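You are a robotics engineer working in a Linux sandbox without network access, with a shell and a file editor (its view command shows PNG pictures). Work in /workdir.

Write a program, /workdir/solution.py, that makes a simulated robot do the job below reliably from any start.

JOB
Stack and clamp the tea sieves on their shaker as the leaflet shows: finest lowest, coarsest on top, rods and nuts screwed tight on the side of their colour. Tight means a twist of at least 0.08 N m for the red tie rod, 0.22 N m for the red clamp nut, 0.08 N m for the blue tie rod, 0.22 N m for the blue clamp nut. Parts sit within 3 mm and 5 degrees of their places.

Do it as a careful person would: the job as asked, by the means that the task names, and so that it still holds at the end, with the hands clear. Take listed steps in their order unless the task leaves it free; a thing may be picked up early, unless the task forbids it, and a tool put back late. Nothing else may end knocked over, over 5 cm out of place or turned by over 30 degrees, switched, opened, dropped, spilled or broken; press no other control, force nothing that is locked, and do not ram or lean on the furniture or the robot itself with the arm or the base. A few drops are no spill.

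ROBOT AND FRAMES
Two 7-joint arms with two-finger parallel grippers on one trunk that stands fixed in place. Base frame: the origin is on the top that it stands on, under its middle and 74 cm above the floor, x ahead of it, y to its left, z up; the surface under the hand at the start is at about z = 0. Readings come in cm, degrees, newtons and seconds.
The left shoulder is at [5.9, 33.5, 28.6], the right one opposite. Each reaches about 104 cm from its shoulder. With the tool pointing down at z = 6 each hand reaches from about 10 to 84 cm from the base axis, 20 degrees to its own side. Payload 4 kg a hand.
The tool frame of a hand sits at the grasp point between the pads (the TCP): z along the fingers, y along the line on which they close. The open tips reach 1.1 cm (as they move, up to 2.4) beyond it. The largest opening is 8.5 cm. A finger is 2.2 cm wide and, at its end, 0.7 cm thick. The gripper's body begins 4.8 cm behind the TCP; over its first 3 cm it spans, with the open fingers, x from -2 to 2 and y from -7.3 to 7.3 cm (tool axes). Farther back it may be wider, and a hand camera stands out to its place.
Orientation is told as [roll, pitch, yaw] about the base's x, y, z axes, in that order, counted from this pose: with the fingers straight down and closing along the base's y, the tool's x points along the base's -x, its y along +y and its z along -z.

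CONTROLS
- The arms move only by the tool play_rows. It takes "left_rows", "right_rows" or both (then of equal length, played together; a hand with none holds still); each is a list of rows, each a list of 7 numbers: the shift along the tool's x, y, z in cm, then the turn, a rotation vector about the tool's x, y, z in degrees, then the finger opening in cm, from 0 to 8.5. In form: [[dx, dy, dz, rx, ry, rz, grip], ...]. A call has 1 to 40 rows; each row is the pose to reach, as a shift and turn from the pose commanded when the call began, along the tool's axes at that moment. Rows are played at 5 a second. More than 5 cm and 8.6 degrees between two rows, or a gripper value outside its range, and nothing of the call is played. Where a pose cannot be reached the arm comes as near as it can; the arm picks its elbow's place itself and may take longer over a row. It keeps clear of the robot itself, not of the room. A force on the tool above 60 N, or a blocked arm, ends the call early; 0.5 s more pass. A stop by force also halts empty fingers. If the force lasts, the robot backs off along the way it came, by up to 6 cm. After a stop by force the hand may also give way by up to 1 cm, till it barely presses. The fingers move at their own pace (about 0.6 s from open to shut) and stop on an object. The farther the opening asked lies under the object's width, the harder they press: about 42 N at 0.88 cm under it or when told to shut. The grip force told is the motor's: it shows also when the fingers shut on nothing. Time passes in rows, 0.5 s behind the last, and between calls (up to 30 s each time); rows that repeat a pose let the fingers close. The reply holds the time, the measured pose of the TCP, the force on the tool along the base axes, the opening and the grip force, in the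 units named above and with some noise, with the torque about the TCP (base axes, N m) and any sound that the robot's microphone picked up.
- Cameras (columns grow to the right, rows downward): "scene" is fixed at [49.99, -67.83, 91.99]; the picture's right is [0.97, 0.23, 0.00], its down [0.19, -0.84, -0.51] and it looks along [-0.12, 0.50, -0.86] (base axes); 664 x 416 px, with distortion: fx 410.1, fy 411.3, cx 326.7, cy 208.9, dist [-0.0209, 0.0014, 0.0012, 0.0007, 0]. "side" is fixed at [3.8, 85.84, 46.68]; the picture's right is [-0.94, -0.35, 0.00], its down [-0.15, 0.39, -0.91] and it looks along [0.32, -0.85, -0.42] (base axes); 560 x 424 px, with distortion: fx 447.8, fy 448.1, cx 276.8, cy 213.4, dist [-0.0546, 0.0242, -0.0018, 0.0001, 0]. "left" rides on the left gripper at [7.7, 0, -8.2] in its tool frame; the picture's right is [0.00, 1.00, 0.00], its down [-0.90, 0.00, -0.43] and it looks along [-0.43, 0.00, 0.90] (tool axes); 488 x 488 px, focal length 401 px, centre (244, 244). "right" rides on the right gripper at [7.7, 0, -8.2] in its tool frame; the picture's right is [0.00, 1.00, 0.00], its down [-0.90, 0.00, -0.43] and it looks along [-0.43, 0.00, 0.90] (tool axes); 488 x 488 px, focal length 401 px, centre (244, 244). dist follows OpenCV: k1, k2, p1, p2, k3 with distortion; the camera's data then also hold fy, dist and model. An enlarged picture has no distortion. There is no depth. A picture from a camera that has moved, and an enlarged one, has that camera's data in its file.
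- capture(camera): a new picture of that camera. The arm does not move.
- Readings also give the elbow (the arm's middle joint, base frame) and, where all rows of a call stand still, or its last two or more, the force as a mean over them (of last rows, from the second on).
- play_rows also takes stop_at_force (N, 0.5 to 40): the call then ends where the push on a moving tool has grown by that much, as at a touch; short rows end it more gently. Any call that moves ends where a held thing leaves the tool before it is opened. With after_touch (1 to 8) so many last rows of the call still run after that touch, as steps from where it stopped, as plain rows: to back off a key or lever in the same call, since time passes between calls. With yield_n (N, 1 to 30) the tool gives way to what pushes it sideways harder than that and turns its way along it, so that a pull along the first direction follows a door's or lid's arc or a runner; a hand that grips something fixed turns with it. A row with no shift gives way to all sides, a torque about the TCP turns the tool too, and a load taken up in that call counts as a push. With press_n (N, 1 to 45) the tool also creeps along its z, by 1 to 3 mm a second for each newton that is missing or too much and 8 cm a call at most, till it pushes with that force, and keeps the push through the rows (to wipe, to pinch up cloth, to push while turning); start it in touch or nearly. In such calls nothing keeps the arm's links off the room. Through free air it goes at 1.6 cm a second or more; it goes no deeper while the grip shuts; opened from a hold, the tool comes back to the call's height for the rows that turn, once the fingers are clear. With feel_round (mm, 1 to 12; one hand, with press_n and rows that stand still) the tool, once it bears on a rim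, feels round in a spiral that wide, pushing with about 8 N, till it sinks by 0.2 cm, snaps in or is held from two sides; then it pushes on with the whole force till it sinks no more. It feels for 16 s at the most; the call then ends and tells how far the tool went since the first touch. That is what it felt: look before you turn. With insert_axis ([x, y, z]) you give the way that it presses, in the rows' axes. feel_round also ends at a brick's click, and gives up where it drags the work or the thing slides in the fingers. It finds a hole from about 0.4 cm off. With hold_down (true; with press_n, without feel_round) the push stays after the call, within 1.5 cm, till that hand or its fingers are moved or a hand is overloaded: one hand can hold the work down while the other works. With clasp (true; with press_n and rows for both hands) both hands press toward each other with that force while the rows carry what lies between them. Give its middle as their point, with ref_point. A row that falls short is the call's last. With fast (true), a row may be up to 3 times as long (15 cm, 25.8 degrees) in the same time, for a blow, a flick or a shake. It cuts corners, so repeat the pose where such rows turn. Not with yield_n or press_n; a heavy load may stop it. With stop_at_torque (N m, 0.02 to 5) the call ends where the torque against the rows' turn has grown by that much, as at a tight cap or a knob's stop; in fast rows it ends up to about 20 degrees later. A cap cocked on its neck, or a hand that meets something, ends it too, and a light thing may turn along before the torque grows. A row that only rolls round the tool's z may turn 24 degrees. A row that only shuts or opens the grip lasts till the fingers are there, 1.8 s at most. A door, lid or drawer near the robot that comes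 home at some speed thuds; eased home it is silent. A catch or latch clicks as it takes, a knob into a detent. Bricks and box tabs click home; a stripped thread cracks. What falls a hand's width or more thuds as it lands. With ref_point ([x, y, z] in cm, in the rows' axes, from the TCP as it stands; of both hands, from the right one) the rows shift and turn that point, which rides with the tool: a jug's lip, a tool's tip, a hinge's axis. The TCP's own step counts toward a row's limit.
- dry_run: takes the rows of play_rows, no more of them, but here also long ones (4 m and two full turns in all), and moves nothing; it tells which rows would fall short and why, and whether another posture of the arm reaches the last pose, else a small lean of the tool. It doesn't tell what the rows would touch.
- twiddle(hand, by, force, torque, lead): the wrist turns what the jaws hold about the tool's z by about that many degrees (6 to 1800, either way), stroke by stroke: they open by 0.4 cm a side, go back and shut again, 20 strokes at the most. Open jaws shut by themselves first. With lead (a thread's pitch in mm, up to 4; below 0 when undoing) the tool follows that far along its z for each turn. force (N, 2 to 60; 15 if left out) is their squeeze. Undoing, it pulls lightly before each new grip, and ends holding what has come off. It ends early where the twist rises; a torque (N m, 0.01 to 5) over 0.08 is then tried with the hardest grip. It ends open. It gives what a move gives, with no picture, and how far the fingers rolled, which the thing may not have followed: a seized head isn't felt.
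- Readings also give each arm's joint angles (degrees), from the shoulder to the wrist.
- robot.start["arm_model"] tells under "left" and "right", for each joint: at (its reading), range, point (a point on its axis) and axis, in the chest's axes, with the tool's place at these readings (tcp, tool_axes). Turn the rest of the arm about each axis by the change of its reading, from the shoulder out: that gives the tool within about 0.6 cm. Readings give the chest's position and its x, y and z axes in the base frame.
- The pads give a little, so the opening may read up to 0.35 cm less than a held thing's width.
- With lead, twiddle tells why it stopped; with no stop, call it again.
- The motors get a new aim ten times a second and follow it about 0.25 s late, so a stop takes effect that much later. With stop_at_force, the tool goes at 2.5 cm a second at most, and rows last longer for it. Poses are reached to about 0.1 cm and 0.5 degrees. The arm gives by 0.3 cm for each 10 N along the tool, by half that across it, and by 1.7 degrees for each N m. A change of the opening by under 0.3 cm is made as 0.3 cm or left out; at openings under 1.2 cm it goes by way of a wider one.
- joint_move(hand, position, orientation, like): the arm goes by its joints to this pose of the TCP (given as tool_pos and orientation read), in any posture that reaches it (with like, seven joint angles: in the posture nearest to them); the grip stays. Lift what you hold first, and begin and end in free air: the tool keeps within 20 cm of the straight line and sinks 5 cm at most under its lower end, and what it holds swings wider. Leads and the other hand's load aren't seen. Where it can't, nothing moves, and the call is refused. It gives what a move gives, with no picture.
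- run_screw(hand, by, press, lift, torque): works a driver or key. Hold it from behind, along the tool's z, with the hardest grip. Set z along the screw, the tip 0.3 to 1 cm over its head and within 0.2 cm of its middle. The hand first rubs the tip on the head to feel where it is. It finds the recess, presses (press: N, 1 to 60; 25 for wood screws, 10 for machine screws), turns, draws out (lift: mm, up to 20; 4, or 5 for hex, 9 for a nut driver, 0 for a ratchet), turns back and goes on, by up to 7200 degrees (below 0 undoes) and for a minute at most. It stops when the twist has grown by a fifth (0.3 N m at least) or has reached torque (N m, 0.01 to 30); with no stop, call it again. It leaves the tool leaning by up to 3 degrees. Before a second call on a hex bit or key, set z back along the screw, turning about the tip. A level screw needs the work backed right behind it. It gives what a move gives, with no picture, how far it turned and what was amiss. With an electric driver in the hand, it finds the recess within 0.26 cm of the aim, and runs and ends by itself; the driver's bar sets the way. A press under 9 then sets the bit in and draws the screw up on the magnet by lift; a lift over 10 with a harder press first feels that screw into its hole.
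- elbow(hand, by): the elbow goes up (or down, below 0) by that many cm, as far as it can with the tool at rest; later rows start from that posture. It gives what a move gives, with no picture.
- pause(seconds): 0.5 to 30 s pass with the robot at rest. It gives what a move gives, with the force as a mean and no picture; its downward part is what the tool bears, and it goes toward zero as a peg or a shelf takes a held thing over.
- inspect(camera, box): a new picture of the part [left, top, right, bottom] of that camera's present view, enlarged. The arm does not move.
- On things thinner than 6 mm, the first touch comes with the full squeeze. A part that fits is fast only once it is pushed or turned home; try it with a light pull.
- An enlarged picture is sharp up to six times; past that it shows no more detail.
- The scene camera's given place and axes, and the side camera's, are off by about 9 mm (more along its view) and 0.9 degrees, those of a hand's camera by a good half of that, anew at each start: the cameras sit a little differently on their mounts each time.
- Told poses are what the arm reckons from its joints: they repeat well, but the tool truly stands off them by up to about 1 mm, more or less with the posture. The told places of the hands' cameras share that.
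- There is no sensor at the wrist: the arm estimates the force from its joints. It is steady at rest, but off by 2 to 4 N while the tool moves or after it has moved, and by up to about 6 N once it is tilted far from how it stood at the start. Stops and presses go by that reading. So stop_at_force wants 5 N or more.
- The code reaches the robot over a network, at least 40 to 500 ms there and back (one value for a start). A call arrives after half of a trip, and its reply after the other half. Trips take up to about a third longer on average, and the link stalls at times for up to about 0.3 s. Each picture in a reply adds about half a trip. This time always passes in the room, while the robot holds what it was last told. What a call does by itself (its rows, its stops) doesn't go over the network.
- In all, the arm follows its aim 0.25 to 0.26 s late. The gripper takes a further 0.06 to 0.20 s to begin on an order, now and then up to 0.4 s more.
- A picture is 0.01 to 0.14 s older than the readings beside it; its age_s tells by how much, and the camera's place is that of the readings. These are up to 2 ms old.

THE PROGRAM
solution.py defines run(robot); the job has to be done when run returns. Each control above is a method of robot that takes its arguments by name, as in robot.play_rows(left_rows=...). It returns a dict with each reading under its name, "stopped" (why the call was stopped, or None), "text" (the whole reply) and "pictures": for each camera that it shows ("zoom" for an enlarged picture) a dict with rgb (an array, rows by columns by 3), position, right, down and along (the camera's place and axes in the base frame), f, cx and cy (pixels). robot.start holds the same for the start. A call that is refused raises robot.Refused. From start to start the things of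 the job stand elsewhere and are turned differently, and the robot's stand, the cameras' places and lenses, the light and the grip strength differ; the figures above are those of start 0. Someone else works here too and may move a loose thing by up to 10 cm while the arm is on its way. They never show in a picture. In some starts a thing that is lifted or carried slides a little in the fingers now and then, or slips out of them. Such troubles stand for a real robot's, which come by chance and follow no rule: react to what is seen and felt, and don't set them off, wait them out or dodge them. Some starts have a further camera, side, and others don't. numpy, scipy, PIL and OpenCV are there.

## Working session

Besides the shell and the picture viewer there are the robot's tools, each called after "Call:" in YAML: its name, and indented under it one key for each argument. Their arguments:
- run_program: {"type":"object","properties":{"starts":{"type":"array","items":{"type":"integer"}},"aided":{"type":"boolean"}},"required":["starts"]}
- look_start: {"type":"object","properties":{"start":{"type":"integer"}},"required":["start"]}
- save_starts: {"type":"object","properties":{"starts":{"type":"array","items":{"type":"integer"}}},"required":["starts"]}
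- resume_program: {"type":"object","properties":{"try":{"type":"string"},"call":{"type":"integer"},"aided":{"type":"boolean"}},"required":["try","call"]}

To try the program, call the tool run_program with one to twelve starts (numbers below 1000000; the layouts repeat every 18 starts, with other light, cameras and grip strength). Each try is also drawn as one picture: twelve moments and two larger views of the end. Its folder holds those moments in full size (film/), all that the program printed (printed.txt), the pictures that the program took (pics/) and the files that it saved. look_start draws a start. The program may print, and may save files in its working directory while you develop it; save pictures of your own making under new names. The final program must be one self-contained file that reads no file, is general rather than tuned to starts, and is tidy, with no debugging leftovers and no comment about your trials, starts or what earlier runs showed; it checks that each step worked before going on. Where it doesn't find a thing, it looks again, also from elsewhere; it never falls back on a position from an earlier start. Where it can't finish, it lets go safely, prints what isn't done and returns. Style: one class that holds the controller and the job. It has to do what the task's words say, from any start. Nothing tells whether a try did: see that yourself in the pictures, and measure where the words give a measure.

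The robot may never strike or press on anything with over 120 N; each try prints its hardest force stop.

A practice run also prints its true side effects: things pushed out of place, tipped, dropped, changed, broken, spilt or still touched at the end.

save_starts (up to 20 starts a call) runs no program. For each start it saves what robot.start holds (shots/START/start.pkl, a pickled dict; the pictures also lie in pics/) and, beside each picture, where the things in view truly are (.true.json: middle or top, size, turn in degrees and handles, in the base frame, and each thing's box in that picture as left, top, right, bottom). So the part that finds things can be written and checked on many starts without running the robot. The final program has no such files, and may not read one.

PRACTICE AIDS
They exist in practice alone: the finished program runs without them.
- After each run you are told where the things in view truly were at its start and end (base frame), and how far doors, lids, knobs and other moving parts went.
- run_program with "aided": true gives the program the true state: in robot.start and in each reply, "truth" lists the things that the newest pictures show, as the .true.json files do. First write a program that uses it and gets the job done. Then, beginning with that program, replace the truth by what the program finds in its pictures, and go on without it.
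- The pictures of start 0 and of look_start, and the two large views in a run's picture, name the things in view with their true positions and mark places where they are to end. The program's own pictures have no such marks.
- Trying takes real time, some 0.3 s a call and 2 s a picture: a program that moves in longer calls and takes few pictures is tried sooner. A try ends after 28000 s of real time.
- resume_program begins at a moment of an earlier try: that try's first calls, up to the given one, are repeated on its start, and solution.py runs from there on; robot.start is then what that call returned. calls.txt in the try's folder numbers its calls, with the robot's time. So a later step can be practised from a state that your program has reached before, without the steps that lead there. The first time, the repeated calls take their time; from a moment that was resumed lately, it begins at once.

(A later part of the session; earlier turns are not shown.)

```bash
cd /workdir && cat src/40_plan.py src/80_job.py
```

```text
    # ------------------------------------------------------------------ choosing poses

    def hand_balls(self, gap):
        """The hand with its fingers at an opening, as balls in the tool frame."""
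        half, tip = gap / 2, self.finger_reach(gap)
        finger = ([(x, half + 0.37, tip - 0.37, 0.4) for x in (-0.75, 0, 0.75)]
                  + [(x, half + out, tip - back, out) for x in (-0.45, 0.45)
                     for out, back in ((0.6, 1.3), (0.75, 2.4), (0.8, 3.5))]
                  + [(0, half + 1.2, tip - 5.6, 2.0), (0, max(half + 1.1, 4.4), tip - 7.4, 2.0),
                     (0, 5.2, -8.2, 2.0)])
        return np.r_[HAND_BALLS, finger, np.multiply(finger, (1, -1, 1, 1))]

    def load_balls(self):
        """The part in the hand as balls in the tool frame."""
        part, size = self.load, self.load.size
        if part.kind == "rod":
            spine = np.outer(np.arange(1.0, 12.0, 2.0), UP)
        elif part.kind == "bar":
            spine = np.array([(x, y, 1) for x in range(-8, 9, 2) for y in (-0.8, 0.8)])
        else:
            spine = (size.radius - 1) * self.toward(np.arange(0.0, 360.0, 45.0)) + UP
        return np.c_[part.held.pos + spine @ part.held.rot.T, np.full(len(spine), 1.1)]

    def stretch(self, hand, pos, rot):
        """The distance from the shoulder to the wrist."""
        return np.linalg.norm(pos - HAND_LENGTH * rot[..., 2] - self.shoulder[hand], axis=-1)

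    def wrist_angles(self, hand, pos, rot):
        """The swivel, bend and roll of the wrist at these poses, with the elbow straight up."""
        wrist = pos - HAND_LENGTH * rot[..., 2] - self.shoulder[hand]
        span, out = (np.linalg.norm(wrist[..., :n], axis=-1, keepdims=True) for n in (3, 2))
        fold = (FOREARM ** 2 + span ** 2 - UPPER_ARM ** 2) / (2 * FOREARM * span)
        slope = np.arctan2(wrist[..., 2:], out) - np.arccos(np.clip(fold, -1, 1))
        forearm = np.cos(slope) * wrist * (1, 1, 0) / out + np.sin(slope) * UP
        side = np.cross(wrist / out, UP)
        along, across, under = (np.einsum("...i,...ij->j...", vector, rot)
                                for vector in (forearm, side, np.cross(forearm, side)))
        return np.degrees([np.arctan2(across[2], under[2]), np.arccos(np.clip(along[2], -1, 1)),
                           np.arctan2(along[1], along[0])])

    def reaches(self, hand, pos, rot):
        """Which poses the arm takes up without nearing the end of a joint's range, the last apart."""
        span = self.stretch(hand, pos, rot)
        out = self.apart(pos - HAND_LENGTH * rot[..., 2], self.shoulder[hand])
        swivel, bend, _ = self.wrist_angles(hand, pos, rot)
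        return (span > 25.6) & (span < 70.5) & (out > 14) & (bend < 110) & (abs(swivel) < 115)

    def judge(self, hand, stations, rots, gap, blocks):
        """The cost of each way along which a hand may come down, and its least clearance.

        stations holds the places along each way; a way that is out of reach costs infinity.
        """
        balls = self.hand_balls(gap)
        points = stations[:, :, None] + (balls[:, :3] @ rots.transpose(0, 2, 1))[:, None]
        blocks = [block for block, far in zip(blocks, self.beside(stations[0, 0], blocks)) if far < 40]
        gaps = (self.clearance(points, blocks + [TABLE]) - balls[:, 3:]).min((1, 2))
        cost = (10 * np.maximum(0.3 - gaps, 0) + 0.5 * np.maximum(2 - gaps, 0)).sum(1)
        cost += 0.5 * np.maximum(4 - (self.room(points) - balls[:, 3]).min((1, 2)), 0)
        out = stations[:, 0] - HAND_LENGTH * rots[:, :, 2] - self.shoulder[hand]
        roll = abs(self.wrist_angles(hand, stations[:, 0], rots)[2])
        sideways = abs((rots[:, :, 2] * self.toward(self.bearing(out.T) + 90)).sum(1))
        radius = np.linalg.norm(out[:, :2], axis=1)
        cost += 0.003 * roll + 0.02 * abs(radius - 40) + 0.12 * np.maximum(radius - 55, 0) + 100 * sideways / radius
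        possible = self.reaches(hand, stations, rots[:, None]).all(1) & (roll < 140)
        return np.where(possible, cost, np.inf), gaps.min(1)

    def clear_above(self, pos, rot):
        """The lowest place, from this one up, at which an open hand is clear of the things on the table."""
        balls, blocks = self.hand_balls(WIDE_OPEN), [block for block in self.obstacles() if block.top < 50]
        while (self.clearance(pos + balls[:, :3] @ rot.T, blocks) < balls[:, 3:] + 0.5).any():
            pos = pos + UP
        return pos

    def grasp_pose(self, part, heading, pitch):
        """The tool's pose on a part, pitched about the closing line, with the tips off the ground."""
        size, seen = part.size, part.seen
        rot = self.frame(heading, self.lean_of(seen.rot[:, 2])) @ self.turn((0, pitch, 0))
        pos = seen.pos + size.waist * seen.rot[:, 2] - (size.tcp - size.waist) * rot[:, 2]
        lowest = (pos[2] + self.finger_reach(size.width) * rot[2, 2] - 1.1 * abs(rot[2, 0])
                  - (size.opening / 2 + 0.7) * abs(rot[2, 1]))
        ground = seen.pos[2] + size.ring[1] if size is KINDS["lid"] else seen.ground
        return pos + max(0.0, ground + 0.18 - lowest) * UP, rot

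    @staticmethod
    def stations(part, pos, rot):
        """The places on the way up from a grasp: on the part, just off it, clear of it, far off."""
        clear = 8.5 if part.kind == "rod" else 4.5
        return np.array([pos + min(rise, 1.5) * UP - max(rise - 1.5, 0) * rot[:, 2]
                         for rise in (0, 1.5, clear, 13)])

    def grasp_headings(self, part):
        """The headings worth trying; round a part on its side the fingers close on the level."""
        if part.kind == "bar" or TIPPED < self.tilt(part.seen.rot) < 170:
            return self.bearing(part.seen.rot[:, 0 if part.kind == "bar" else 2]) + np.r_[0.0, 180.0]
        return np.arange(0.0, 360.0, 9.0)

    def plan_grasp(self, part):
        """The best hand, heading and pitch with which to take a part."""
        tilt = self.tilt(part.seen.rot)
        tipped = tilt > TIPPED
        part.size = RIM_GRIP if part.kind == "lid" and tipped else KINDS[part.kind]
        ways = [(heading, pitch) for heading in self.grasp_headings(part)
                for pitch in (range(-180, 180, 5) if tipped else PITCHES) if abs(abs(pitch) - tilt) < 75]
        poses = [self.grasp_pose(part, *way) for way in ways]
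        stations = np.array([self.stations(part, *pose) for pose in poses])
        rots = np.array([rot for _, rot in poses])
        plans = []
        for hand in HANDS:
            costs, gaps = self.judge(hand, stations, rots, part.size.opening, self.obstacles(part))
            detour = 0 if tipped or self.serves(hand, part) else 4
            for (heading, pitch), cost, gap, rot in zip(ways, costs, gaps, rots):
                cost += max(detour, min(abs(pitch) * (0.25 if part.kind == "sieve" else 0.04), 1.2))
                cost += 0.04 * abs(pitch) + 0.15 * max(abs(pitch - 10) - 45, 0) + 0.02 * self.tilt(-rot)
                cost += sum(3 if np.trace(tried.rot.T @ rot) > 2.7 else 0.5
                            for tried in part.failed_grasps if tried.hand == hand)
                plans.append(Bag(hand=hand, heading=heading, pitch=pitch, rot=rot, cost=cost, gap=gap))
        best = min(plans, key=lambda plan: plan.cost)
        if best.cost == np.inf:
            raise RuntimeError(f"the {part.name} is out of reach")
        return best

    def serves(self, hand, part):
        """Whether a hand that holds a part upright can bring it over its seat."""
        over = np.r_[self.axis(hand, part.side)[:2], KINDS[part.kind].tcp + 2.5]
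        return self.reaches(hand, over + (part.entry if part.kind == "rod" else TIP_Z) * UP, self.frame(0.0))

    def carrying_pose(self, target, heading, tilt=0.0):
        """The tool's pose that holds the load at a target's place: upright, or short of that by a tilt."""
        held, rot = self.load.held, self.frame(heading)
        lean = self.lean_of(rot @ held.rot[:, 2])
        rot = self.turn(lean * (tilt / (np.linalg.norm(lean) + 1e-9) - 1)) @ rot
        if self.load.kind == "bar":
            askew = self.bearing(target.rot[:, 0]) - self.bearing(rot @ held.rot[:, 0])
            rot = self.turn(self.wrap(2 * askew) / 2 * UP) @ rot
        return target.pos - rot @ held.pos, rot

    def resting_pose(self, target, heading, tilt):
        """The carrying pose at which the load, or else the fingers, are just about on the table."""
        part = self.load
        pos, rot = self.carrying_pose(target, heading, tilt)
        balls = self.hand_balls(part.size.width)[len(HAND_BALLS):]
        lowest = min(self.underside(part.kind, Bag(pos=target.pos, rot=rot @ part.held.rot)),
                     (pos[2] + balls[:, :3] @ rot[2] - balls[:, 3]).min())
        return pos - lowest * UP, rot

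    def plan_release(self, headings, poses, rise):
        """The best of these headings for bringing the load down from a height to its pose, or None."""
        stations = np.array([pos + np.outer(np.linspace(0, rise, 2 + int(rise)), UP) for pos, _ in poses])
        costs, gaps = self.judge(self.load.hand, stations, np.array([rot for _, rot in poses]),
                                 self.load.size.opening, self.obstacles())
        costs[gaps < 0.15] = np.inf
        return (headings[costs.argmin()] if costs.min() < np.inf else None), costs.min()

    def plan_set_down(self):
        """The target, heading and tilt for putting the load on the table, as upright as can be.

        A disc let go at up to 65 degrees settles upright. If even that is out of reach, the part
        is laid down as it lay, with room round it for a better grasp.
        """
        part = self.load
        places = self.free_places(part)[:600:4]
        for tilt in (0, 90) if part.kind == "rod" else (0, 20, 35, 45, 55, 60, 65, 180):
            plans = []
            for place in places:
                azimuth = self.azimuth(part.hand, place)
                target = Bag(pos=place, rot=self.turn(azimuth * UP))
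                headings = azimuth + np.arange(0.0, 360.0, 180.0 if part.kind == "bar" else 20.0)
                poses = [self.resting_pose(target, heading, tilt) for heading in headings]
                heading, cost = self.plan_release(headings, [(pos + 0.3 * UP, rot) for pos, rot in poses], 6)
                if heading is not None:
                    plans.append((cost + 0.05 * len(plans), target, heading, tilt))
                if len(plans) > 20:
                    break
            if plans:
                return min(plans, key=lambda plan: plan[0])[1:]
        raise LookupError(f"there is no room to put the {part.name} down")

    def free_places(self, part):
        """Clear places on the table from which a part can go to its seat, the handiest first."""
        places = self.map_cells(0.0)[::4, ::4].reshape(-1, 3)
        extent = SLABS["bar"][0] if part.kind in LONG else part.size.radius
        space = np.minimum(self.beside(places, self.obstacles()).min(-1), self.room(places) - 6) - extent
        handy = np.zeros(len(places), bool)
        for hand in HANDS:
            handy |= self.serves(hand, part) & (abs(self.apart(places, self.shoulder[hand]) - 44) < 16)
        costs = (self.apart(places, self.pose(part.hand)[0]) + 0.5 * self.apart(places, self.shaker)
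                 + 8 * np.maximum(7 - space, 0))
        return [places[i] for i in np.argsort(costs) if handy[i] and space[i] > 2]

    # ------------------------------------------------------------------ handling parts

    def approach(self, part):
        """Brings a hand near a part, wherever that lies by now, and plans how to take it.

        A plan that is left over has come to nothing, so the next one is to differ from it.
        """
        for attempt in range(10):
            if part.plan:
                part.failed_grasps.append(part.plan)
            if not part.seen:
                self.search(part)
            seen, part.last_place = part.seen, self.middle(part.kind, part.seen)
            plan = part.plan = self.plan_grasp(part)
            hand, (pos, rot) = plan.hand, self.grasp_pose(part, plan.heading, plan.pitch)
            self.grip[hand] = WIDE_OPEN
            self.travel(hand, self.clear_above(self.stations(part, pos, rot)[3], rot), rot)
            if not part.astray and attempt < 5:
                self.take_stock([self.look(hand)])
            if part.seen and self.apart(part.seen.pos, seen.pos) > 3:
                continue
            if part.seen and self.locate(hand, part, 0.8):
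                part.plan = self.plan_grasp(part)
                return
            self.forget((part.seen or seen).pos)
            part.seen = None
        raise LookupError(f"the {part.name} cannot be made out")

    def neighbour_in_the_way(self, part):
        """The loose part, if any, that leans on this one or leaves the fingers no room."""
        bulk = self.bulk(part.kind, part.seen)
        others = [(self.beside(other.seen.pos, bulk).min() - KINDS[other.kind].radius, other)
                  for other in self.loose() if other.seen and other is not part]
        for distance, other in sorted(others, key=lambda pair: pair[0]):
            on_top = distance < -0.15 and other.size.radius < part.size.radius and not part.astray
            if on_top or (part.plan.gap < -0.15 and -0.15 < distance < 2.5):
                return other
        return None

    def pick_up(self, part, make_room=True):
        """Takes a part and lifts it clear; first moves aside what would be in the way."""
        for _ in range(6):
            self.approach(part)
            neighbour = self.neighbour_in_the_way(part) if make_room else None
            if neighbour:
                part.plan = None
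                self.pick_up(neighbour, make_room=False)
                self.set_aside()
                continue
            plan = part.plan
            if plan.gap < -1:
                raise RuntimeError(f"there is no room for the fingers round the {part.name}")
            pos, rot = self.grasp_pose(part, plan.heading, plan.pitch)
            stations = self.stations(part, pos, rot)
            self.grip[plan.hand] = part.size.opening
            self.travel(plan.hand, stations[3], rot)
            self.go(plan.hand, [(stations[2], rot)], 2.0, stop_at_force=12)
            if self.locate(plan.hand, part, 0.5) and self.grasp(part, plan):
                return
        raise RuntimeError(f"the fingers find no hold on the {part.name}")

    def grasp(self, part, plan):
        """Comes down round a part that has just been measured, grips and lifts; tells if it holds."""
        hand, size, seen = plan.hand, part.size, part.seen
        pos, rot = max((self.grasp_pose(part, heading, plan.pitch) for heading in self.grasp_headings(part)),
                       key=lambda pose: np.trace(pose[1].T @ plan.rot))
        if np.trace(rot.T @ plan.rot) < 2.9:
            return False
        _, off, clear, far = self.stations(part, pos, rot)
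        self.go(hand, [(clear, rot)])
        stopped = self.follow(hand, [(off, rot), (pos, rot)], 0.4, stop_at_force=8)
        if stopped and self.pose(hand)[0][2] > pos[2] + 0.25:
            self.follow(hand, [(pos, rot)], 0.2, stop_at_force=8)
        if np.linalg.norm(self.pose(hand)[0] - pos) < 0.35:
            self.set_grip(hand, size.squeeze)
            if self.holds(hand, size):
                here, axes = self.pose(hand)
                part.held = Bag(pos=(seen.pos - here) @ axes * (1, 0, 1), rot=axes.T @ seen.rot, share=0.0)
                part.hand, part.seen, part.plan, part.failed_grasps, self.load = hand, None, None, [], part
                self.forget(seen.pos)
                self.shift(hand, off - pos, 0.4)
                self.shift(hand, 3 * UP, 1.5)
                return True
            self.set_grip(hand, size.opening)
        self.go(hand, [(clear, rot), (far, rot)], 1.5)
        return False

    def release(self):
        """Lets go of the load and draws the hand back until it is clear of it."""
        part, pose = self.load, self.load_pose()
        self.load = None
        self.set_grip(part.hand, part.size.opening)
        self.withdraw(part.hand, part)
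        return pose

    def withdraw(self, hand, part):
        pos, rot = self.pose(hand)
        self.go(hand, [(place, rot) for place in self.stations(part, pos, rot)[1:3]], 1.5)

    def lower(self, height, force):
        """Lowers the load until it bears or is a little under a height; gives how far over that it is."""
        self.shift(self.load.hand, (height - 0.45 - self.load_pose().pos[2]) * UP, 0.2, stop_at_force=force)
        return self.load_pose().pos[2] - height

    def set_aside(self):
        """Puts the load on a free place of the table, from where it can be taken more squarely."""
        part = self.load
        self.measure_load()
        target, heading, tilt = self.plan_set_down()
        pos, rot = self.resting_pose(target, heading, tilt)
        self.travel(part.hand, pos + 4 * UP, rot)
        self.measure_load()
        pos, rot = self.resting_pose(target, heading, tilt)
        self.go(part.hand, [(pos + 1.2 * UP, rot)], 1.0)
        self.shift(part.hand, -1.8 * UP, 0.2, stop_at_force=6)
        pose = self.release()
        part.astray, part.last_place = tilt > 0, target.pos
        if not part.astray:
            self.note(part, Bag(pos=pose.pos * (1, 1, 0), rot=target.rot))

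    def line_up(self, target, heading, within):
        """Corrects the hand until the load, as it really sits in the fingers, is at a target pose."""
        hand = self.load.hand
        for _ in range(4):
            pose, (pos, rot) = self.load_pose(), self.carrying_pose(target, heading)
            here, axes = self.pose(hand)
            askew = self.turn_vector(rot @ axes.T) * (1, 1, 3 if self.load.kind == "bar" else 0.5)
            if np.linalg.norm(askew) > 1.0:
                self.go(hand, [(pos, rot)], 1.5)
            elif self.apart(pose.pos, target.pos) > within or abs(pos[2] - here[2]) > 0.3:
                self.go(hand, [(here + target.pos - pose.pos, axes)], 1.5)
            else:
                return
            self.call("pause", seconds=0.5)

    def seat_heading(self, seat):
        """The heading at which the load can go down on its seat as it is held now, or None."""
        part = self.load
        if part.size is RIM_GRIP or (part.kind != "rod" and self.tilt(-part.held.rot) > 28):
            return None
        turns = {"sieve": BETWEEN_RODS, "lid": BETWEEN_RODS, "bar": (0, 180)}.get(part.kind, range(0, 360, 15))
        headings = self.plate[part.hand][1] + np.array(turns)
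        rise = (part.entry if part.kind == "rod" else TIP_Z) + 2.5 - part.rest
        return self.plan_release(headings, [self.carrying_pose(seat, heading) for heading in headings], rise)[0]

    def put_on(self):
        """Brings the load onto its seat and lets go; tells False if it has to be taken anew first."""
        part, hand = self.load, self.load.hand
        seat = self.seat(hand, part)
        heading = self.seat_heading(seat)
        if heading is None:
            return False

        def over(height):
            return Bag(pos=np.r_[seat.pos[:2], height], rot=seat.rot)

        high = over((part.entry if part.kind == "rod" else TIP_Z) + 2.0)
        if part.entry == TIP_Z and part.side:
            seat.pos[:2] = high.pos[:2] = self.measure_tip(hand, part.side, *self.carrying_pose(high, heading))[:2]
        self.travel(hand, *self.carrying_pose(high, heading))
        for attempt in range(4):
            for height, within in ((part.entry + 1.5, 0.2), (part.entry + 0.6, 0.05)):
                if not self.measure_load() or self.seat_heading(seat) is None:
                    return False
                self.line_up(over(self.load_pose().pos[2]), heading, 0.2)
                self.line_up(over(height), heading, within)
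            left = self.lower(part.rest, 6)
            if left > 0.2:
                left = self.lower(part.rest, 8)
            if left > 0.2 and attempt:
                axis = (-UP @ self.pose(hand)[1]).tolist()
                self.play(hand, [self.pose(hand)] * 10, press_n=10, feel_round=3, insert_axis=axis)
                left = self.lower(part.rest, 6)
            if abs(left) > 0.2 and self.measure_load():
                left = self.load_pose().pos[2] - part.rest
            if left < 0.25:
                self.release()
                return True
            self.shift(hand, (part.entry + 1.5 - self.load_pose().pos[2]) * UP, 0.5)
        return False

    def seated(self, hand, part):
        """Whether a picture, from where the hand is or from higher up, shows a part on its seat."""
        seat = self.seat(hand, part)
        for rise in (0, 4, 4):
            if rise:
                self.shift(hand, rise * UP)
            found = self.measure(self.look_at(hand, part.kind, seat, 1.2), part.kind, seat, [seat.pos[2]], 0.6)
            if (found.share > 0.4 and self.apart(found.pos, seat.pos) < 0.3
                    and abs(found.pos[2] - seat.pos[2]) < 0.35 and self.tilt(found.rot) < 5):
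                return True
        return False

    def screw(self, part, turn):
        """Turns a rod or nut on by up to so many degrees; it is tight once it bears the twist twice.

        Where the fingers slip on it, less twist is asked, but always well over what is needed.
        """
        hand = min(HANDS, key=lambda hand: abs(self.apart(part.seen.pos, self.shoulder[hand]) - 36))
        size, thread = part.size, THREADS[part.kind]
        pos, rot = self.seat(hand, part).pos + size.tcp * UP, self.frame(self.azimuth(hand, part.seen.pos))
        self.grip[hand] = size.opening
        self.travel(hand, self.stations(part, pos, rot)[2], rot)
        self.go(hand, [(pos, rot)], 0.5, stop_at_force=12)
        end, part.tight, bore = part.turned + turn, False, False
        for _ in range(10):
            reply = self.call("twiddle", hand=hand, by=float(np.clip(end - part.turned, 90, 1800)),
                              force=15, torque=part.twist, lead=PITCH)
            part.turned += reply["fingers rolled"]
            self.go(hand, self.unwinding(hand, self.seat(hand, part).pos + size.tcp * UP))
            bears = "torque asked" in (reply["stopped"] or "")
            part.tight, bore = bears and bore and reply["fingers rolled"] < 30, bears
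            if part.tight:
                break
            if (reply["stopped"] and not bears) or part.turned > thread.turn + 600:
                part.twist = max(0.88 * part.twist, 1.25 * thread.needed)
            elif not bears and part.turned > end - 10:
                break
        self.withdraw(hand, part)
        part.tight = part.tight and self.seated(hand, part)

    def unwinding(self, hand, pos):
        """Poses that set a hand upright at a place and roll its wrist back to the middle."""
        heading, _ = self.heading_and_lean(self.pose(hand)[1])
        return [(pos, self.frame(heading - share * self.roll(hand))) for share in (0, 0.5, 1)]

    # ------------------------------------------------------------------ the job

    def prepare(self):
        """Looks the table over and calibrates both hand cameras on the shaker, if that is found."""
        for hand in HANDS:
            radius, azimuth, _, *rest = self.polar(hand, *self.pose(hand))
            self.go(hand, [self.from_polar(hand, min(radius, 38), azimuth, 40, *rest)])
        views = [self.look(hand) for hand in self.lookouts()]
        middle, angle = self.find_shaker(views)
        if middle is None:
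            return False
        for hand in sorted(HANDS, key=self.parked.get):
            self.calibrate(hand, middle, angle)
            middle, angle = self.plate[hand]
        self.shaker = Block(*middle[:2], angle, *SHAKER_SIZE, 0, PLATE_Z)
        self.learn_table([self.mounted(view, self.mount[view.hand]) for view in views])
        return True

    def install(self, part):
        """One go at fetching a part and putting it on its seat; tells whether it sits there."""
        if self.load:
            self.set_aside()
        self.pick_up(part)
        if not self.put_on():
            return False
        part.astray, part.last_place = True, self.seat(part.hand, part).pos
        if self.seated(part.hand, part):
            part.placed, part.seen = True, self.seat(part.hand, part)
            self.forget(part.seen.pos, part.size.radius + 1.5)
        return part.placed

    def run_down(self, part):
        """Screws a rod in tight, or a nut down until it nearly bears; tells whether that is done."""
        thread = THREADS[part.kind]
        if part.kind == "rod":
            self.screw(part, max(thread.turn - part.turned, 0) + 600)
            return part.tight
        self.screw(part, thread.turn - 100 - part.turned)
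        return part.tight or part.turned > thread.turn - 200

    def clamp(self):
        """Tightens the nuts by turns, a little at a time, until neither gives any more."""
        nuts = [part for part in self.parts if part.kind == "nut"]
        for _ in range(6):
            before = [nut.turned for nut in nuts]
            for nut in nuts:
                self.screw(nut, 140)
            if all(nut.tight and nut.turned < turned + 40 for nut, turned in zip(nuts, before)):
                break
        return all(nut.tight for nut in nuts)

    @staticmethod
    def persist(aim, tries, step, *arguments):
        """Repeats a step until it has worked, starting it over after any setback."""
        for _ in range(tries):
            try:
                if step(*arguments):
                    return
            except RuntimeError as setback:
                print("Setback:", setback)
        raise LookupError(f"could not {aim}")

    def assemble(self):
        self.persist("find the shaker", 4, self.prepare)
        for part in self.parts:
            self.persist(f"put on the {part.name}", 12, self.install, part)
            if part.kind in THREADS:
                self.persist(f"screw down the {part.name}", 4, self.run_down, part)
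        self.persist("tighten the nuts", 3, self.clamp)

    def finish(self):
        """Puts down whatever is still held and takes both hands clear of the work."""
        if self.load:
            self.set_aside()
        for hand in sorted(HANDS, key=self.parked.get):
            self.park(hand)
        return True

    def run(self):
        for stage in (self.assemble, lambda: self.persist("clear the hands", 3, self.finish)):
            try:
                stage()
            except LookupError as trouble:
                print("Stopped:", trouble)
        undone = [part.name + (" (not tight)" if part.placed else "")
                  for part in self.parts if not (part.placed and part.tight)]
        print("Not done: " + ", ".join(undone) if undone else "The sieves are stacked and clamped.")


def run(robot):
    SieveStacker(robot).run()
```

```bash
cd /workdir && cat src/70_look.py src/75_search.py dev/x_drop.py dev/tail.py
```

```text
    # ------------------------------------------------------------------ looking

    def look(self, hand, point=None, half=None):
        """A picture from a hand at rest: the whole view, or so many cm round a point, enlarged."""
        self.call("pause", seconds=0.5)
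        pos, rot = self.pose(hand)
        if point is None:
            picture = self.call("capture", camera=hand)["pictures"][hand]
        else:
            whole = self.make_view(hand, self.robot.start["pictures"][hand], 0.0)
            whole.tool_pos, whole.tool_rot = pos, rot
            self.mounted(whole, self.mount[hand])
            side = len(whole.rgb)
            depth = max((point - whole.eye) @ whole.axes[:, 2], 1.0)
            reach = int(np.clip(whole.lens[0, 0] * half / depth, side / 11, side / 2))
            middle = np.clip(self.project(whole, point), reach, side - reach).astype(int)
            box = np.r_[middle - reach, middle + reach].tolist()
            picture = self.call("inspect", camera=hand, box=box)["pictures"]["zoom"]
        view = self.make_view(hand, picture, self.gap(hand))
        self.bias[hand] = self.bias[hand] + view.tool_pos - pos
        return view

    def look_at(self, hand, kind, pose, margin):
        """A picture that a part at this pose fills, but for a margin."""
        if kind in LONG:
            return self.look(hand)
        return self.look(hand, self.middle(kind, pose), 1.1 * KINDS[kind].radius + margin)

    def lookouts(self):
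        """Takes the hands from one vantage point to the next, each time to somewhat different ones."""
        turn, farther = ((0, 0), (-12, 10), (-24, -5))[self.surveys % 3]
        self.surveys += 1
        for hand in sorted(HANDS, key=self.parked.get):
            self.grip[hand] = WIDE_OPEN
            for radius, azimuth, roll, lean in LOOKOUTS:
                self.travel(hand, *self.from_polar(hand, radius + farther, (azimuth + turn) * OUTWARD[hand],
                                                   45.5, roll * OUTWARD[hand], 0, lean, 0))
                yield hand

    def lookouts_over(self, place):
        """Takes a hand over a place and turns its camera to one side after another."""
        hand = min(HANDS, key=lambda hand: abs(self.apart(place, self.shoulder[hand]) - 40))
        radius = np.clip(self.apart(place, self.shoulder[hand]), 22, 55)
        self.grip[hand] = WIDE_OPEN
        for roll in (0, 110, -110):
            self.travel(hand, *self.from_polar(hand, radius, self.azimuth(hand, place), 35, roll, 0, 0, 0))
            yield hand

    def calibrate(self, hand, middle, angle):
        """Measures how a camera sits on its hand, and the shaker, from views of the colour marks."""
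        azimuth = self.azimuth(hand, middle)
        views = []
        for spread in (110, 70, 130):
            for roll, height, along in ((-1, 30, 4), (-1, 17, 0), (0, 17, 0), (1, 17, 0), (1, 30, -4),
                                        (0, 30, 0)):
                for tilt in range(0, 45, 3):
                    lean = self.turn(tilt * self.toward(azimuth - 90))
                    pos = middle + lean @ ((height - PLATE_Z) * UP + along * self.toward(angle))
                    rot = lean @ self.frame(azimuth + roll * spread)
                    if self.stretch(hand, pos, rot) < 68:
                        break
                self.travel(hand, pos, rot)
                views.append(self.look(hand))
            solved = self.solve_mount(views, middle, angle, self.mount[hand])
            if solved.marks > 7 and solved.spread < 0.04:
                self.mount[hand], self.plate[hand] = solved.mount, (solved.middle, solved.angle)
                return
        raise RuntimeError(f"the {hand} camera cannot make out the shaker's colour marks")

    def measure(self, view, kind, pose, grounds, span):
        """The pose of a part near a given one: resting squarely on one of these heights, or leaning."""
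        spin = 4 if kind == "bar" or self.tilt(pose.rot) > 20 else 0.01
        free = self.fit(view, kind, [(pose.pos, pose.rot)], span, (3, 3, 1, 8, 8, spin))
        if free.share < 0.55 and kind not in LONG:
            rough = self.fit_roughly(view, kind, self.postures(kind, self.middle(kind, pose)), span + 0.6)
            other = self.refine(view, kind, rough.pos, rough.rot, (3, 3, 1, 8, 8, 8))
            free = max(free, other, key=lambda found: found.share)
        tilt = self.tilt(free.rot) + 1e-9
        square = Bag(rot=self.turn(self.lean_of(free.rot[:, 2]) * (90 * round(tilt / 90) / tilt - 1)) @ free.rot)
        square.pos = self.middle(kind, free) - KINDS[kind].height / 2 * square.rot[:, 2]
        height = min(grounds, key=lambda ground: abs(ground - self.underside(kind, square)))
        square.pos[2] += height - self.underside(kind, square)
        square = self.fit(view, kind, [(square.pos, square.rot)], 0.6, (3, 3, .06, .3, .3, spin))
        return square if square.share > 0.85 * free.share - 0.02 else free

    def locate(self, hand, part, span):
        """Measures a loose part closely; tells whether it is still there."""
        seen = part.seen
        view = self.look_at(hand, part.kind, seen, span + 0.5)
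        grounds = [seen.ground] + [seen.ground + COLLAR] * (part.kind == "washer")
        found = self.measure(view, part.kind, seen, grounds, span)
        if found.share < 0.4:
            return False
        seen.pos, seen.rot = found.pos, found.rot
        return True

    def measure_load(self):
        """Measures how the load sits in the fingers; it can slide along the pads and turn on them."""
        part, upright = self.load, self.frame(0.0)
        view = self.look_at(part.hand, part.kind, self.load_pose(), 0.9)
        view.tool_pos, view.tool_rot = np.zeros(3), upright
        self.mounted(view, self.mount[part.hand])
        pos, rot = upright @ part.held.pos, upright @ part.held.rot
        spin = 1 if part.kind == "bar" else 0.01
        found = self.fit(view, part.kind, [(pos, rot)], 0.3, (.5, .3, .2, 1, 3, spin))
        if found.share < (0.9 * part.held.share if part.held.share > 0.6 else 0.7):
            waist, slack = pos + part.size.waist * rot[:, 2], (2, .3, 2, 1, 10, spin)
            swings = [self.turn((0, pitch, 0)) for pitch in range(-60, 61, 2 if part.kind in LONG else 5)]
            rough = self.fit_roughly(view, part.kind, [(waist + swing @ (pos - waist), swing @ rot)
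                                                       for swing in swings], 1.4, slack)
            slid = self.fit(view, part.kind, [(rough.pos, rough.rot)], 0.3, slack)
            found = slid if slid.share > found.share + 0.02 else found
        if found.share > 0.25:
            part.held = Bag(pos=found.pos @ upright, rot=upright.T @ found.rot, share=found.share)
        return found.share > 0.25

    def load_pose(self):
        pos, rot = self.pose(self.load.hand)
        return Bag(pos=pos + rot @ self.load.held.pos, rot=rot @ self.load.held.rot)

    def measure_tip(self, hand, side, pos, rot):
        """A rod's tip as seen from straight above, by a hand that is about to come down at pos."""
        tip = np.r_[self.axis(hand, side)[:2], TIP_Z]
        over = np.r_[(tip - rot @ EYE)[:2], pos[2]]
        if not self.reaches(hand, over, rot):
            return tip
        self.travel(hand, over, rot)
        found = self.fit(self.look(hand, tip, 1.2), "tip", [(tip, LEVEL)], 0.3, (1, 1, .1, .01, .01, .01))
        return found.pos if found.share > 0.4 and self.apart(found.pos, tip) < 0.35 else tip

    # ------------------------------------------------------------------ searching

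    def painted(self, view, colour):
        """Which pixels of a view may belong to a part of this colour."""
        rgb = cv2.GaussianBlur(view.rgb, (0, 0), 1.0)
        tint, shine = self.tint(rgb), rgb.mean(-1)
        if colour in HUES:
            mask = self.coloured(tint, colour) > 0.4
        elif colour == "black":
            mask = (abs(tint) < 0.25) & (shine < np.median(shine))
        else:
            mask = abs(tint) < 0.5
        return mask & (self.bare_table(view) == 0)

    def silhouette(self, view, blocks, margin):
        """Which pixels of a view these blocks cover, each widened by a margin."""
        mask, round_it = np.zeros(view.rgb.shape[:2], np.uint8), self.toward(np.arange(10.0, 360.0, 20.0))
        for x, y, angle, long, wide, radius, top in blocks:
            rim = np.sign(round_it) * (long, wide, 0) + (radius + margin) * round_it
            rim = rim @ self.turn(angle * UP).T + (x, y, 0)
            corners = np.concatenate([rim + height * UP for height in np.linspace(0, top + margin, 6)])
            corners = corners[(corners - view.eye) @ view.axes[:, 2] > 2]
            if len(corners):
                cv2.fillConvexPoly(mask, cv2.convexHull(np.int32(self.project(view, corners))), 1)
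        return mask > 0

    def strange_spots(self, view, part):
        """The places at which a view shows a part's colour although nothing is known to be there."""
        known = [block for block in self.obstacles(part)
                 if part.colour == "steel" or block not in (self.board, self.shaker)]
        known += [Block(*self.axis(view.hand, side)[:2], 0, 0, 0, MARK_RADIUS, PLATE_Z) for side in (1, -1)]
        mask = self.painted(view, part.colour) & ~self.silhouette(view, known, 0.6)
        pixels = np.argwhere(mask)[:, ::-1]
        places = self.cast(view, pixels, 1.2)
        for block in self.grounds()[1:3]:
            higher = self.cast(view, pixels, block.top + 1.2)
            places = np.where(self.beside(higher, [block]) < 0, higher, places)
        kept = self.in_sight(view, places) & (self.room(places) > -2) & (self.apart(places, view.eye) < 55)
        mask[mask] = kept
        labels = ndimage.label(ndimage.binary_dilation(mask, iterations=2))[0][mask]
        spots = []
        for label in np.unique(labels):
            blob = places[kept][labels == label]
            middle = (blob.min(0) + blob.max(0)) / 2
            area = len(blob) * (np.linalg.norm(middle - view.eye) / view.lens[0, 0]) ** 2
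            if (8 if part.colour == "steel" else 1) < area < 12 * KINDS[part.kind].radius ** 2 + 60:
                spots.append(middle)
        return sorted(spots, key=lambda spot: self.apart(spot, view.tool_pos))[:6]

    def postures(self, kind, middle):
        """Poses with their middle at a place, spread over all the ways in which a part may lie."""
        if kind == "bar":
            rots = [self.turn(angle * UP) @ self.turn((0, tilt, 0))
                    for angle in range(0, 180, 8) for tilt in (0, -18, 18)]
        else:
            rots = [self.turn(tilt * self.toward(angle)) for tilt in np.linspace(0, 180, 9)
                    for angle in np.linspace(0, 360, 1 + int(15 * np.sin(np.radians(tilt))), endpoint=False)]
        return [(middle - KINDS[kind].height / 2 * rot[:, 2], rot) for rot in rots]

    def hunches(self, view, part):
        """Places where a fallen part may lie, each with the poses that it may have there."""
        spots = self.strange_spots(view, part)
        upright = [pose for pose in (part.seen, self.seat(view.hand, part)) if pose]
        if part.kind != "rod":
            middles = [self.middle(part.kind, pose) for pose in upright]
            middles += [spot for spot in spots if np.linalg.norm(middles - spot, axis=1).min() > 1.5]
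            return [(middle, self.postures(part.kind, middle)) for middle in middles]
        lying = []
        for foot, sleeve in permutations(spots, 2):
            if 7.5 < np.linalg.norm(sleeve - foot) < 12:
                rot = self.turn(self.lean_of((sleeve - foot) / np.linalg.norm(sleeve - foot)))
                lying.append(Bag(pos=(foot + sleeve) / 2 - 6.9 * rot[:, 2], rot=rot))
        return [(self.middle("rod", pose), [(pose.pos, pose.rot)]) for pose in upright + lying]

    def examine(self, hand, part, middle, guesses):
        """The pose of a fallen part in an enlarged picture; its share is 0 if it is something else."""
        extent = 9.0 if part.kind in LONG else KINDS[part.kind].radius
        span = 1 + 0.5 * KINDS[part.kind].radius
        view = self.look(hand, middle, extent + span + 0.5)
        rough = self.fit_roughly(view, part.kind, guesses, span)
        found = self.measure(view, part.kind, rough, [self.ground_under(part, rough)], 0.3)
        covered = self.silhouette(view, self.bulk(part.kind, found), 0.0)
        twins = [other.seen.pos for other in self.parts if other.placed and other.size.radius == extent]
        if (self.underside(part.kind, found) < self.ground_under(part, found) - 1.5
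                or any(np.linalg.norm(found.pos - twin) < 1 for twin in twins)
                or part.colour in HUES and (self.painted(view, part.colour) & covered).sum() < 500):
            found.share = 0.0
        return found

    def track_down(self, view, part):
        """Looks closely wherever a view hints at a part that has gone astray, and notes the best find."""
        finds = [self.examine(view.hand, part, middle, guesses) for middle, guesses in self.hunches(view, part)
                 if self.in_sight(view, middle, border=25)]
        best = max(finds, key=lambda found: found.share, default=None)
        if part.seen:
            self.forget(part.seen.pos)
        if best and best.share > 0.5:
            self.note(part, best)

    def search(self, part):
        """Looks for a part: round the place where it was last, and then all over the table."""
        def sighted(view):
            self.take_stock([view])
            if part.astray:
                self.track_down(view, part)
            return part.seen and part.seen.score > (0.99 if part.astray else 0.5)

        for _ in range(4):
            if part.last_place is not None:
                if any(sighted(self.look(hand)) for hand in self.lookouts_over(part.last_place)):
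                    return
            views = []
            for hand in self.lookouts():
                views.append(self.look(hand))
                if part.astray and sighted(views[-1]):
                    return
            self.learn_table(views)
            if part.seen and part.seen.score > 0.35:
                return
            part.astray = True
        raise LookupError(f"the {part.name} is nowhere to be seen")
class Extra(Dev):
    drop_in = None; rng = None; dropped = (); ROWS = (7, 24)
    def grasp(s, part, plan):
        s.rng = s.rng or np.random.default_rng(int(s.state['clock'] * 100))
        s.drop_in = None if part.name in s.dropped else int(s.rng.integers(*s.ROWS))
        return super().grasp(part, plan)
    def release(s):
        s.drop_in = None; return super().release()
    def call(s, control, **k):
        key = s.load and s.load.hand + '_rows'
        if key in k and s.drop_in is not None:
            if len(k[key]) > s.drop_in:
                rows = (k[key] + [k[key][-1]] * 4)[:s.drop_in + 3]
                k[key] = rows[:s.drop_in] + [r[:6] + [min(8.5, s.load.size.opening + .5)] for r in rows[s.drop_in:]]
                s.drop_in = None; s.dropped += (s.load.name,); s.log('DROP')
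            else: s.drop_in -= len(k[key])
        return super().call(control, **k)


import sys, pickle, time, traceback, zlib
np.set_printoptions(suppress=True, linewidth=250, precision=2, legacy="1.25" if np.__version__ >= "2" else False)
def brief(x, s):
    if isinstance(x, Bag):
        d = vars(x)
        if 'name' in d: return d['name']
        if 'rgb' in d: return 'view#%s' % d.get('n')
        if 'pos' in d and 'rot' in d: return '<%s lean%s%s>' % (d['pos'], s.lean_of(d['rot'][:, 2])[:2].round(1), ' sh%.2f' % d['share'] if 'share' in d else '')
        return '<' + ' '.join('%s=%s' % (k, brief(v, s)) for k, v in d.items()) + '>'
    if isinstance(x, np.ndarray) and x.shape == (3, 3):
        h, l = s.heading_and_lean(x); return 'h%.0f t%.1f' % (h, np.linalg.norm(l))
    if isinstance(x, (float, np.floating)): return '%.2f' % x
    if isinstance(x, (list, tuple)): return '(' + ','.join(brief(v, s) for v in x[:4]) + ')'
    return str(x)
class Pk(pickle.Pickler):
    def persistent_id(s, o): return (type(o).__name__, tuple(o)) if isinstance(o, (Kind, Block)) else None
class Unpk(pickle.Unpickler):
    def persistent_load(s, p): return globals()[p[0]](*p[1])
class Dev(SieveStacker):
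    depth = 0; npic = 0; ncall = 0; joints_log = None
    def log(s, *a): print('%6.0f' % s.state['clock'], ' ' * s.depth + ' '.join(map(str, a)))
    def call(s, control, **k):
        s.ncall += 1; t0 = s.state['clock']; before = s.state.get(str(k.get('hand')) + '_joint angles')
        try:
            r = super().call(control, **k)
        except RuntimeError as e:
            s.log('!!', s.ncall, control, e, s.state['stopped'], [(s.state[h + '_tool_pos'], s.gap(h)) for h in HANDS if not s.parked[h]], s.state.get('sound')); raise
        h = k.get('hand') or next((h for h in HANDS if h + '_rows' in k), None)
        extra = {a: b for a, b in r.items() if not a.startswith(('left', 'right', 'chest')) and not a.startswith(('stopped', 'stops so')) and a not in ('text', 'clock', 'pictures', 'truth')}
        if h and (r['stopped'] or extra or 'press_n' in k):
            s.log('*', s.ncall, control, h, s.pose(h)[0], 'F', r[h + '_wrist_force'], 'gap', s.gap(h), 'q7', r[h + '_joint angles'][6], (r['stopped'] or '').replace('the force on the tool changed by as much as was asked', 'ASKED')[:45 if 'as was asked' in (r['stopped'] or '') else 300], extra or '')
        for l in r['text'].split('\n'):
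            if 'out of reach' in l: s.log('!', s.ncall, l, r[h + '_joint angles'], s.pose(h)[0])
        if h and s.joints_log: print(s.ncall, control[:5], h[0], r[h + '_joint angles'], s.pose(h)[0].round(0), file=s.joints_log)
        if control == 'joint_move': s.log('joint_move', h, before, '->', r[h + '_joint angles'], '%.1f s' % (r['clock'] - t0))
        if r.get('pictures'):
            s.pic = dict(list(r['pictures'].values())[0], truth=r.get('truth')); p = getattr(s, 'cur', None)
            if p and p.astray and not s.load and r.get('truth'):
                T = [(t['centre'], t['tilt']) for t in r['truth'] if t['name'].split()[-1] == ('pan' if 'pan' in p.name else p.kind) and (p.kind not in ('sieve', 'nut', 'rod') or p.colour in t['name'])]
                if T and T != getattr(s, 'lastT', None): s.log('TRUTH', T); s.lastT = T
        return r
    def look(s, hand, *a, **k):
        v = super().look(hand, *a, **k); v.n = s.npic; s.npic += 1
        f = sys._getframe(1); names = []
        while f: names.append(f.f_code.co_name); f = f.f_back
        tag = next(n for n in names if n not in ('look_at', 'traced', '<genexpr>', '<listcomp>'))
        p = dict(s.pic, hand=hand, gap=v.gap, tag=tag, mount=s.mount[hand], plate=dict(s.plate), held=s.load and vars(s.load.held), call=s.ncall, args=a, part=getattr(s, 'cur', Bag(name='')).name, seen=getattr(s, 'cur', Bag(seen=None)).seen and dict(vars(s.cur.seen)))
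        p['rgb'] = cv2.imencode('.png', np.asarray(p['rgb']))[1]
        with open('views.pkl', 'ab') as o: pickle.dump(p, o)
        return v
    def take_stock(s, views):
        old = {p.name: p.seen.pos for p in s.loose() if p.seen}
        super().take_stock(views)
        s.log('stock', [v.n for v in views], ' '.join('%s:%s' % (p.name.replace(' ', '_'), '%s%.2f' % (p.seen.pos.round(1), p.seen.score) if p.seen else None) for i, p in enumerate(s.loose())
              if i == 0 or not p.seen or p.name not in old or s.apart(old[p.name], p.seen.pos) > 1))
    def measure_load(s):
        r = super().measure_load(); h = s.load.held
        s.log('held view#%d' % (s.npic - 1), r, h.pos, (np.degrees(h.rot[:2, 2])).round(1), 'sh%.2f' % h.share, 'gap', s.gap(s.load.hand), 'bias', s.bias[s.load.hand]); return r
    def line_up(s, target, heading, within):
        n = s.ncall; e0 = s.load_pose().pos - target.pos; super().line_up(target, heading, within); s.aim = target.pos
        if within < .1: s.log('line_up', e0, '->', s.load_pose().pos - target.pos, 'tilt %.1f' % s.tilt(s.load_pose().rot), 'moves', (s.ncall - n) // 2)
    def lower(s, *a):
        r = super().lower(*a); s.log('lower', a, '%.2f' % r, 'off', (s.load_pose().pos - getattr(s, 'aim', 0))[:2], 'gap', s.gap(s.load.hand)); return r
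    def install(s, part):
        with open('state_%d.pkl' % s.ncall, 'wb') as o: Pk(o).dump({k: v for k, v in vars(s).items() if k not in ('joints_log', 'robot', 'pic', 'sections', 'state')})
        s.cur = part; s.log('=====', part.name, 'call', s.ncall); return super().install(part)
    def assemble(s):
        try: super().assemble()
        except Exception: traceback.print_exc(file=sys.stdout); raise
def _trace(name):
    inner = getattr(Dev, name)
    def traced(s, *a, **k):
        try: r = inner(s, *a, **k)
        except Exception as e:
            s.log(name, *[brief(x, s) for x in a], 'RAISED', e); raise
        s.log(name, *[brief(x, s) for x in a], '->', brief(r, s)); return r
    setattr(Dev, name, traced)
for _n in TRACED:
    if hasattr(Dev, _n): _trace(_n)
def run(robot):
    real = sys.stdout; sys.stdout = open('log.txt', 'w', buffering=1)
    s = globals().get('Extra', Dev)(robot); s.joints_log = open('joints.txt', 'w', buffering=1)
    try: s.run()
    except Exception: traceback.print_exc(file=sys.stdout)
    s.log('end; calls', s.ncall, 'pictures', s.npic)
```

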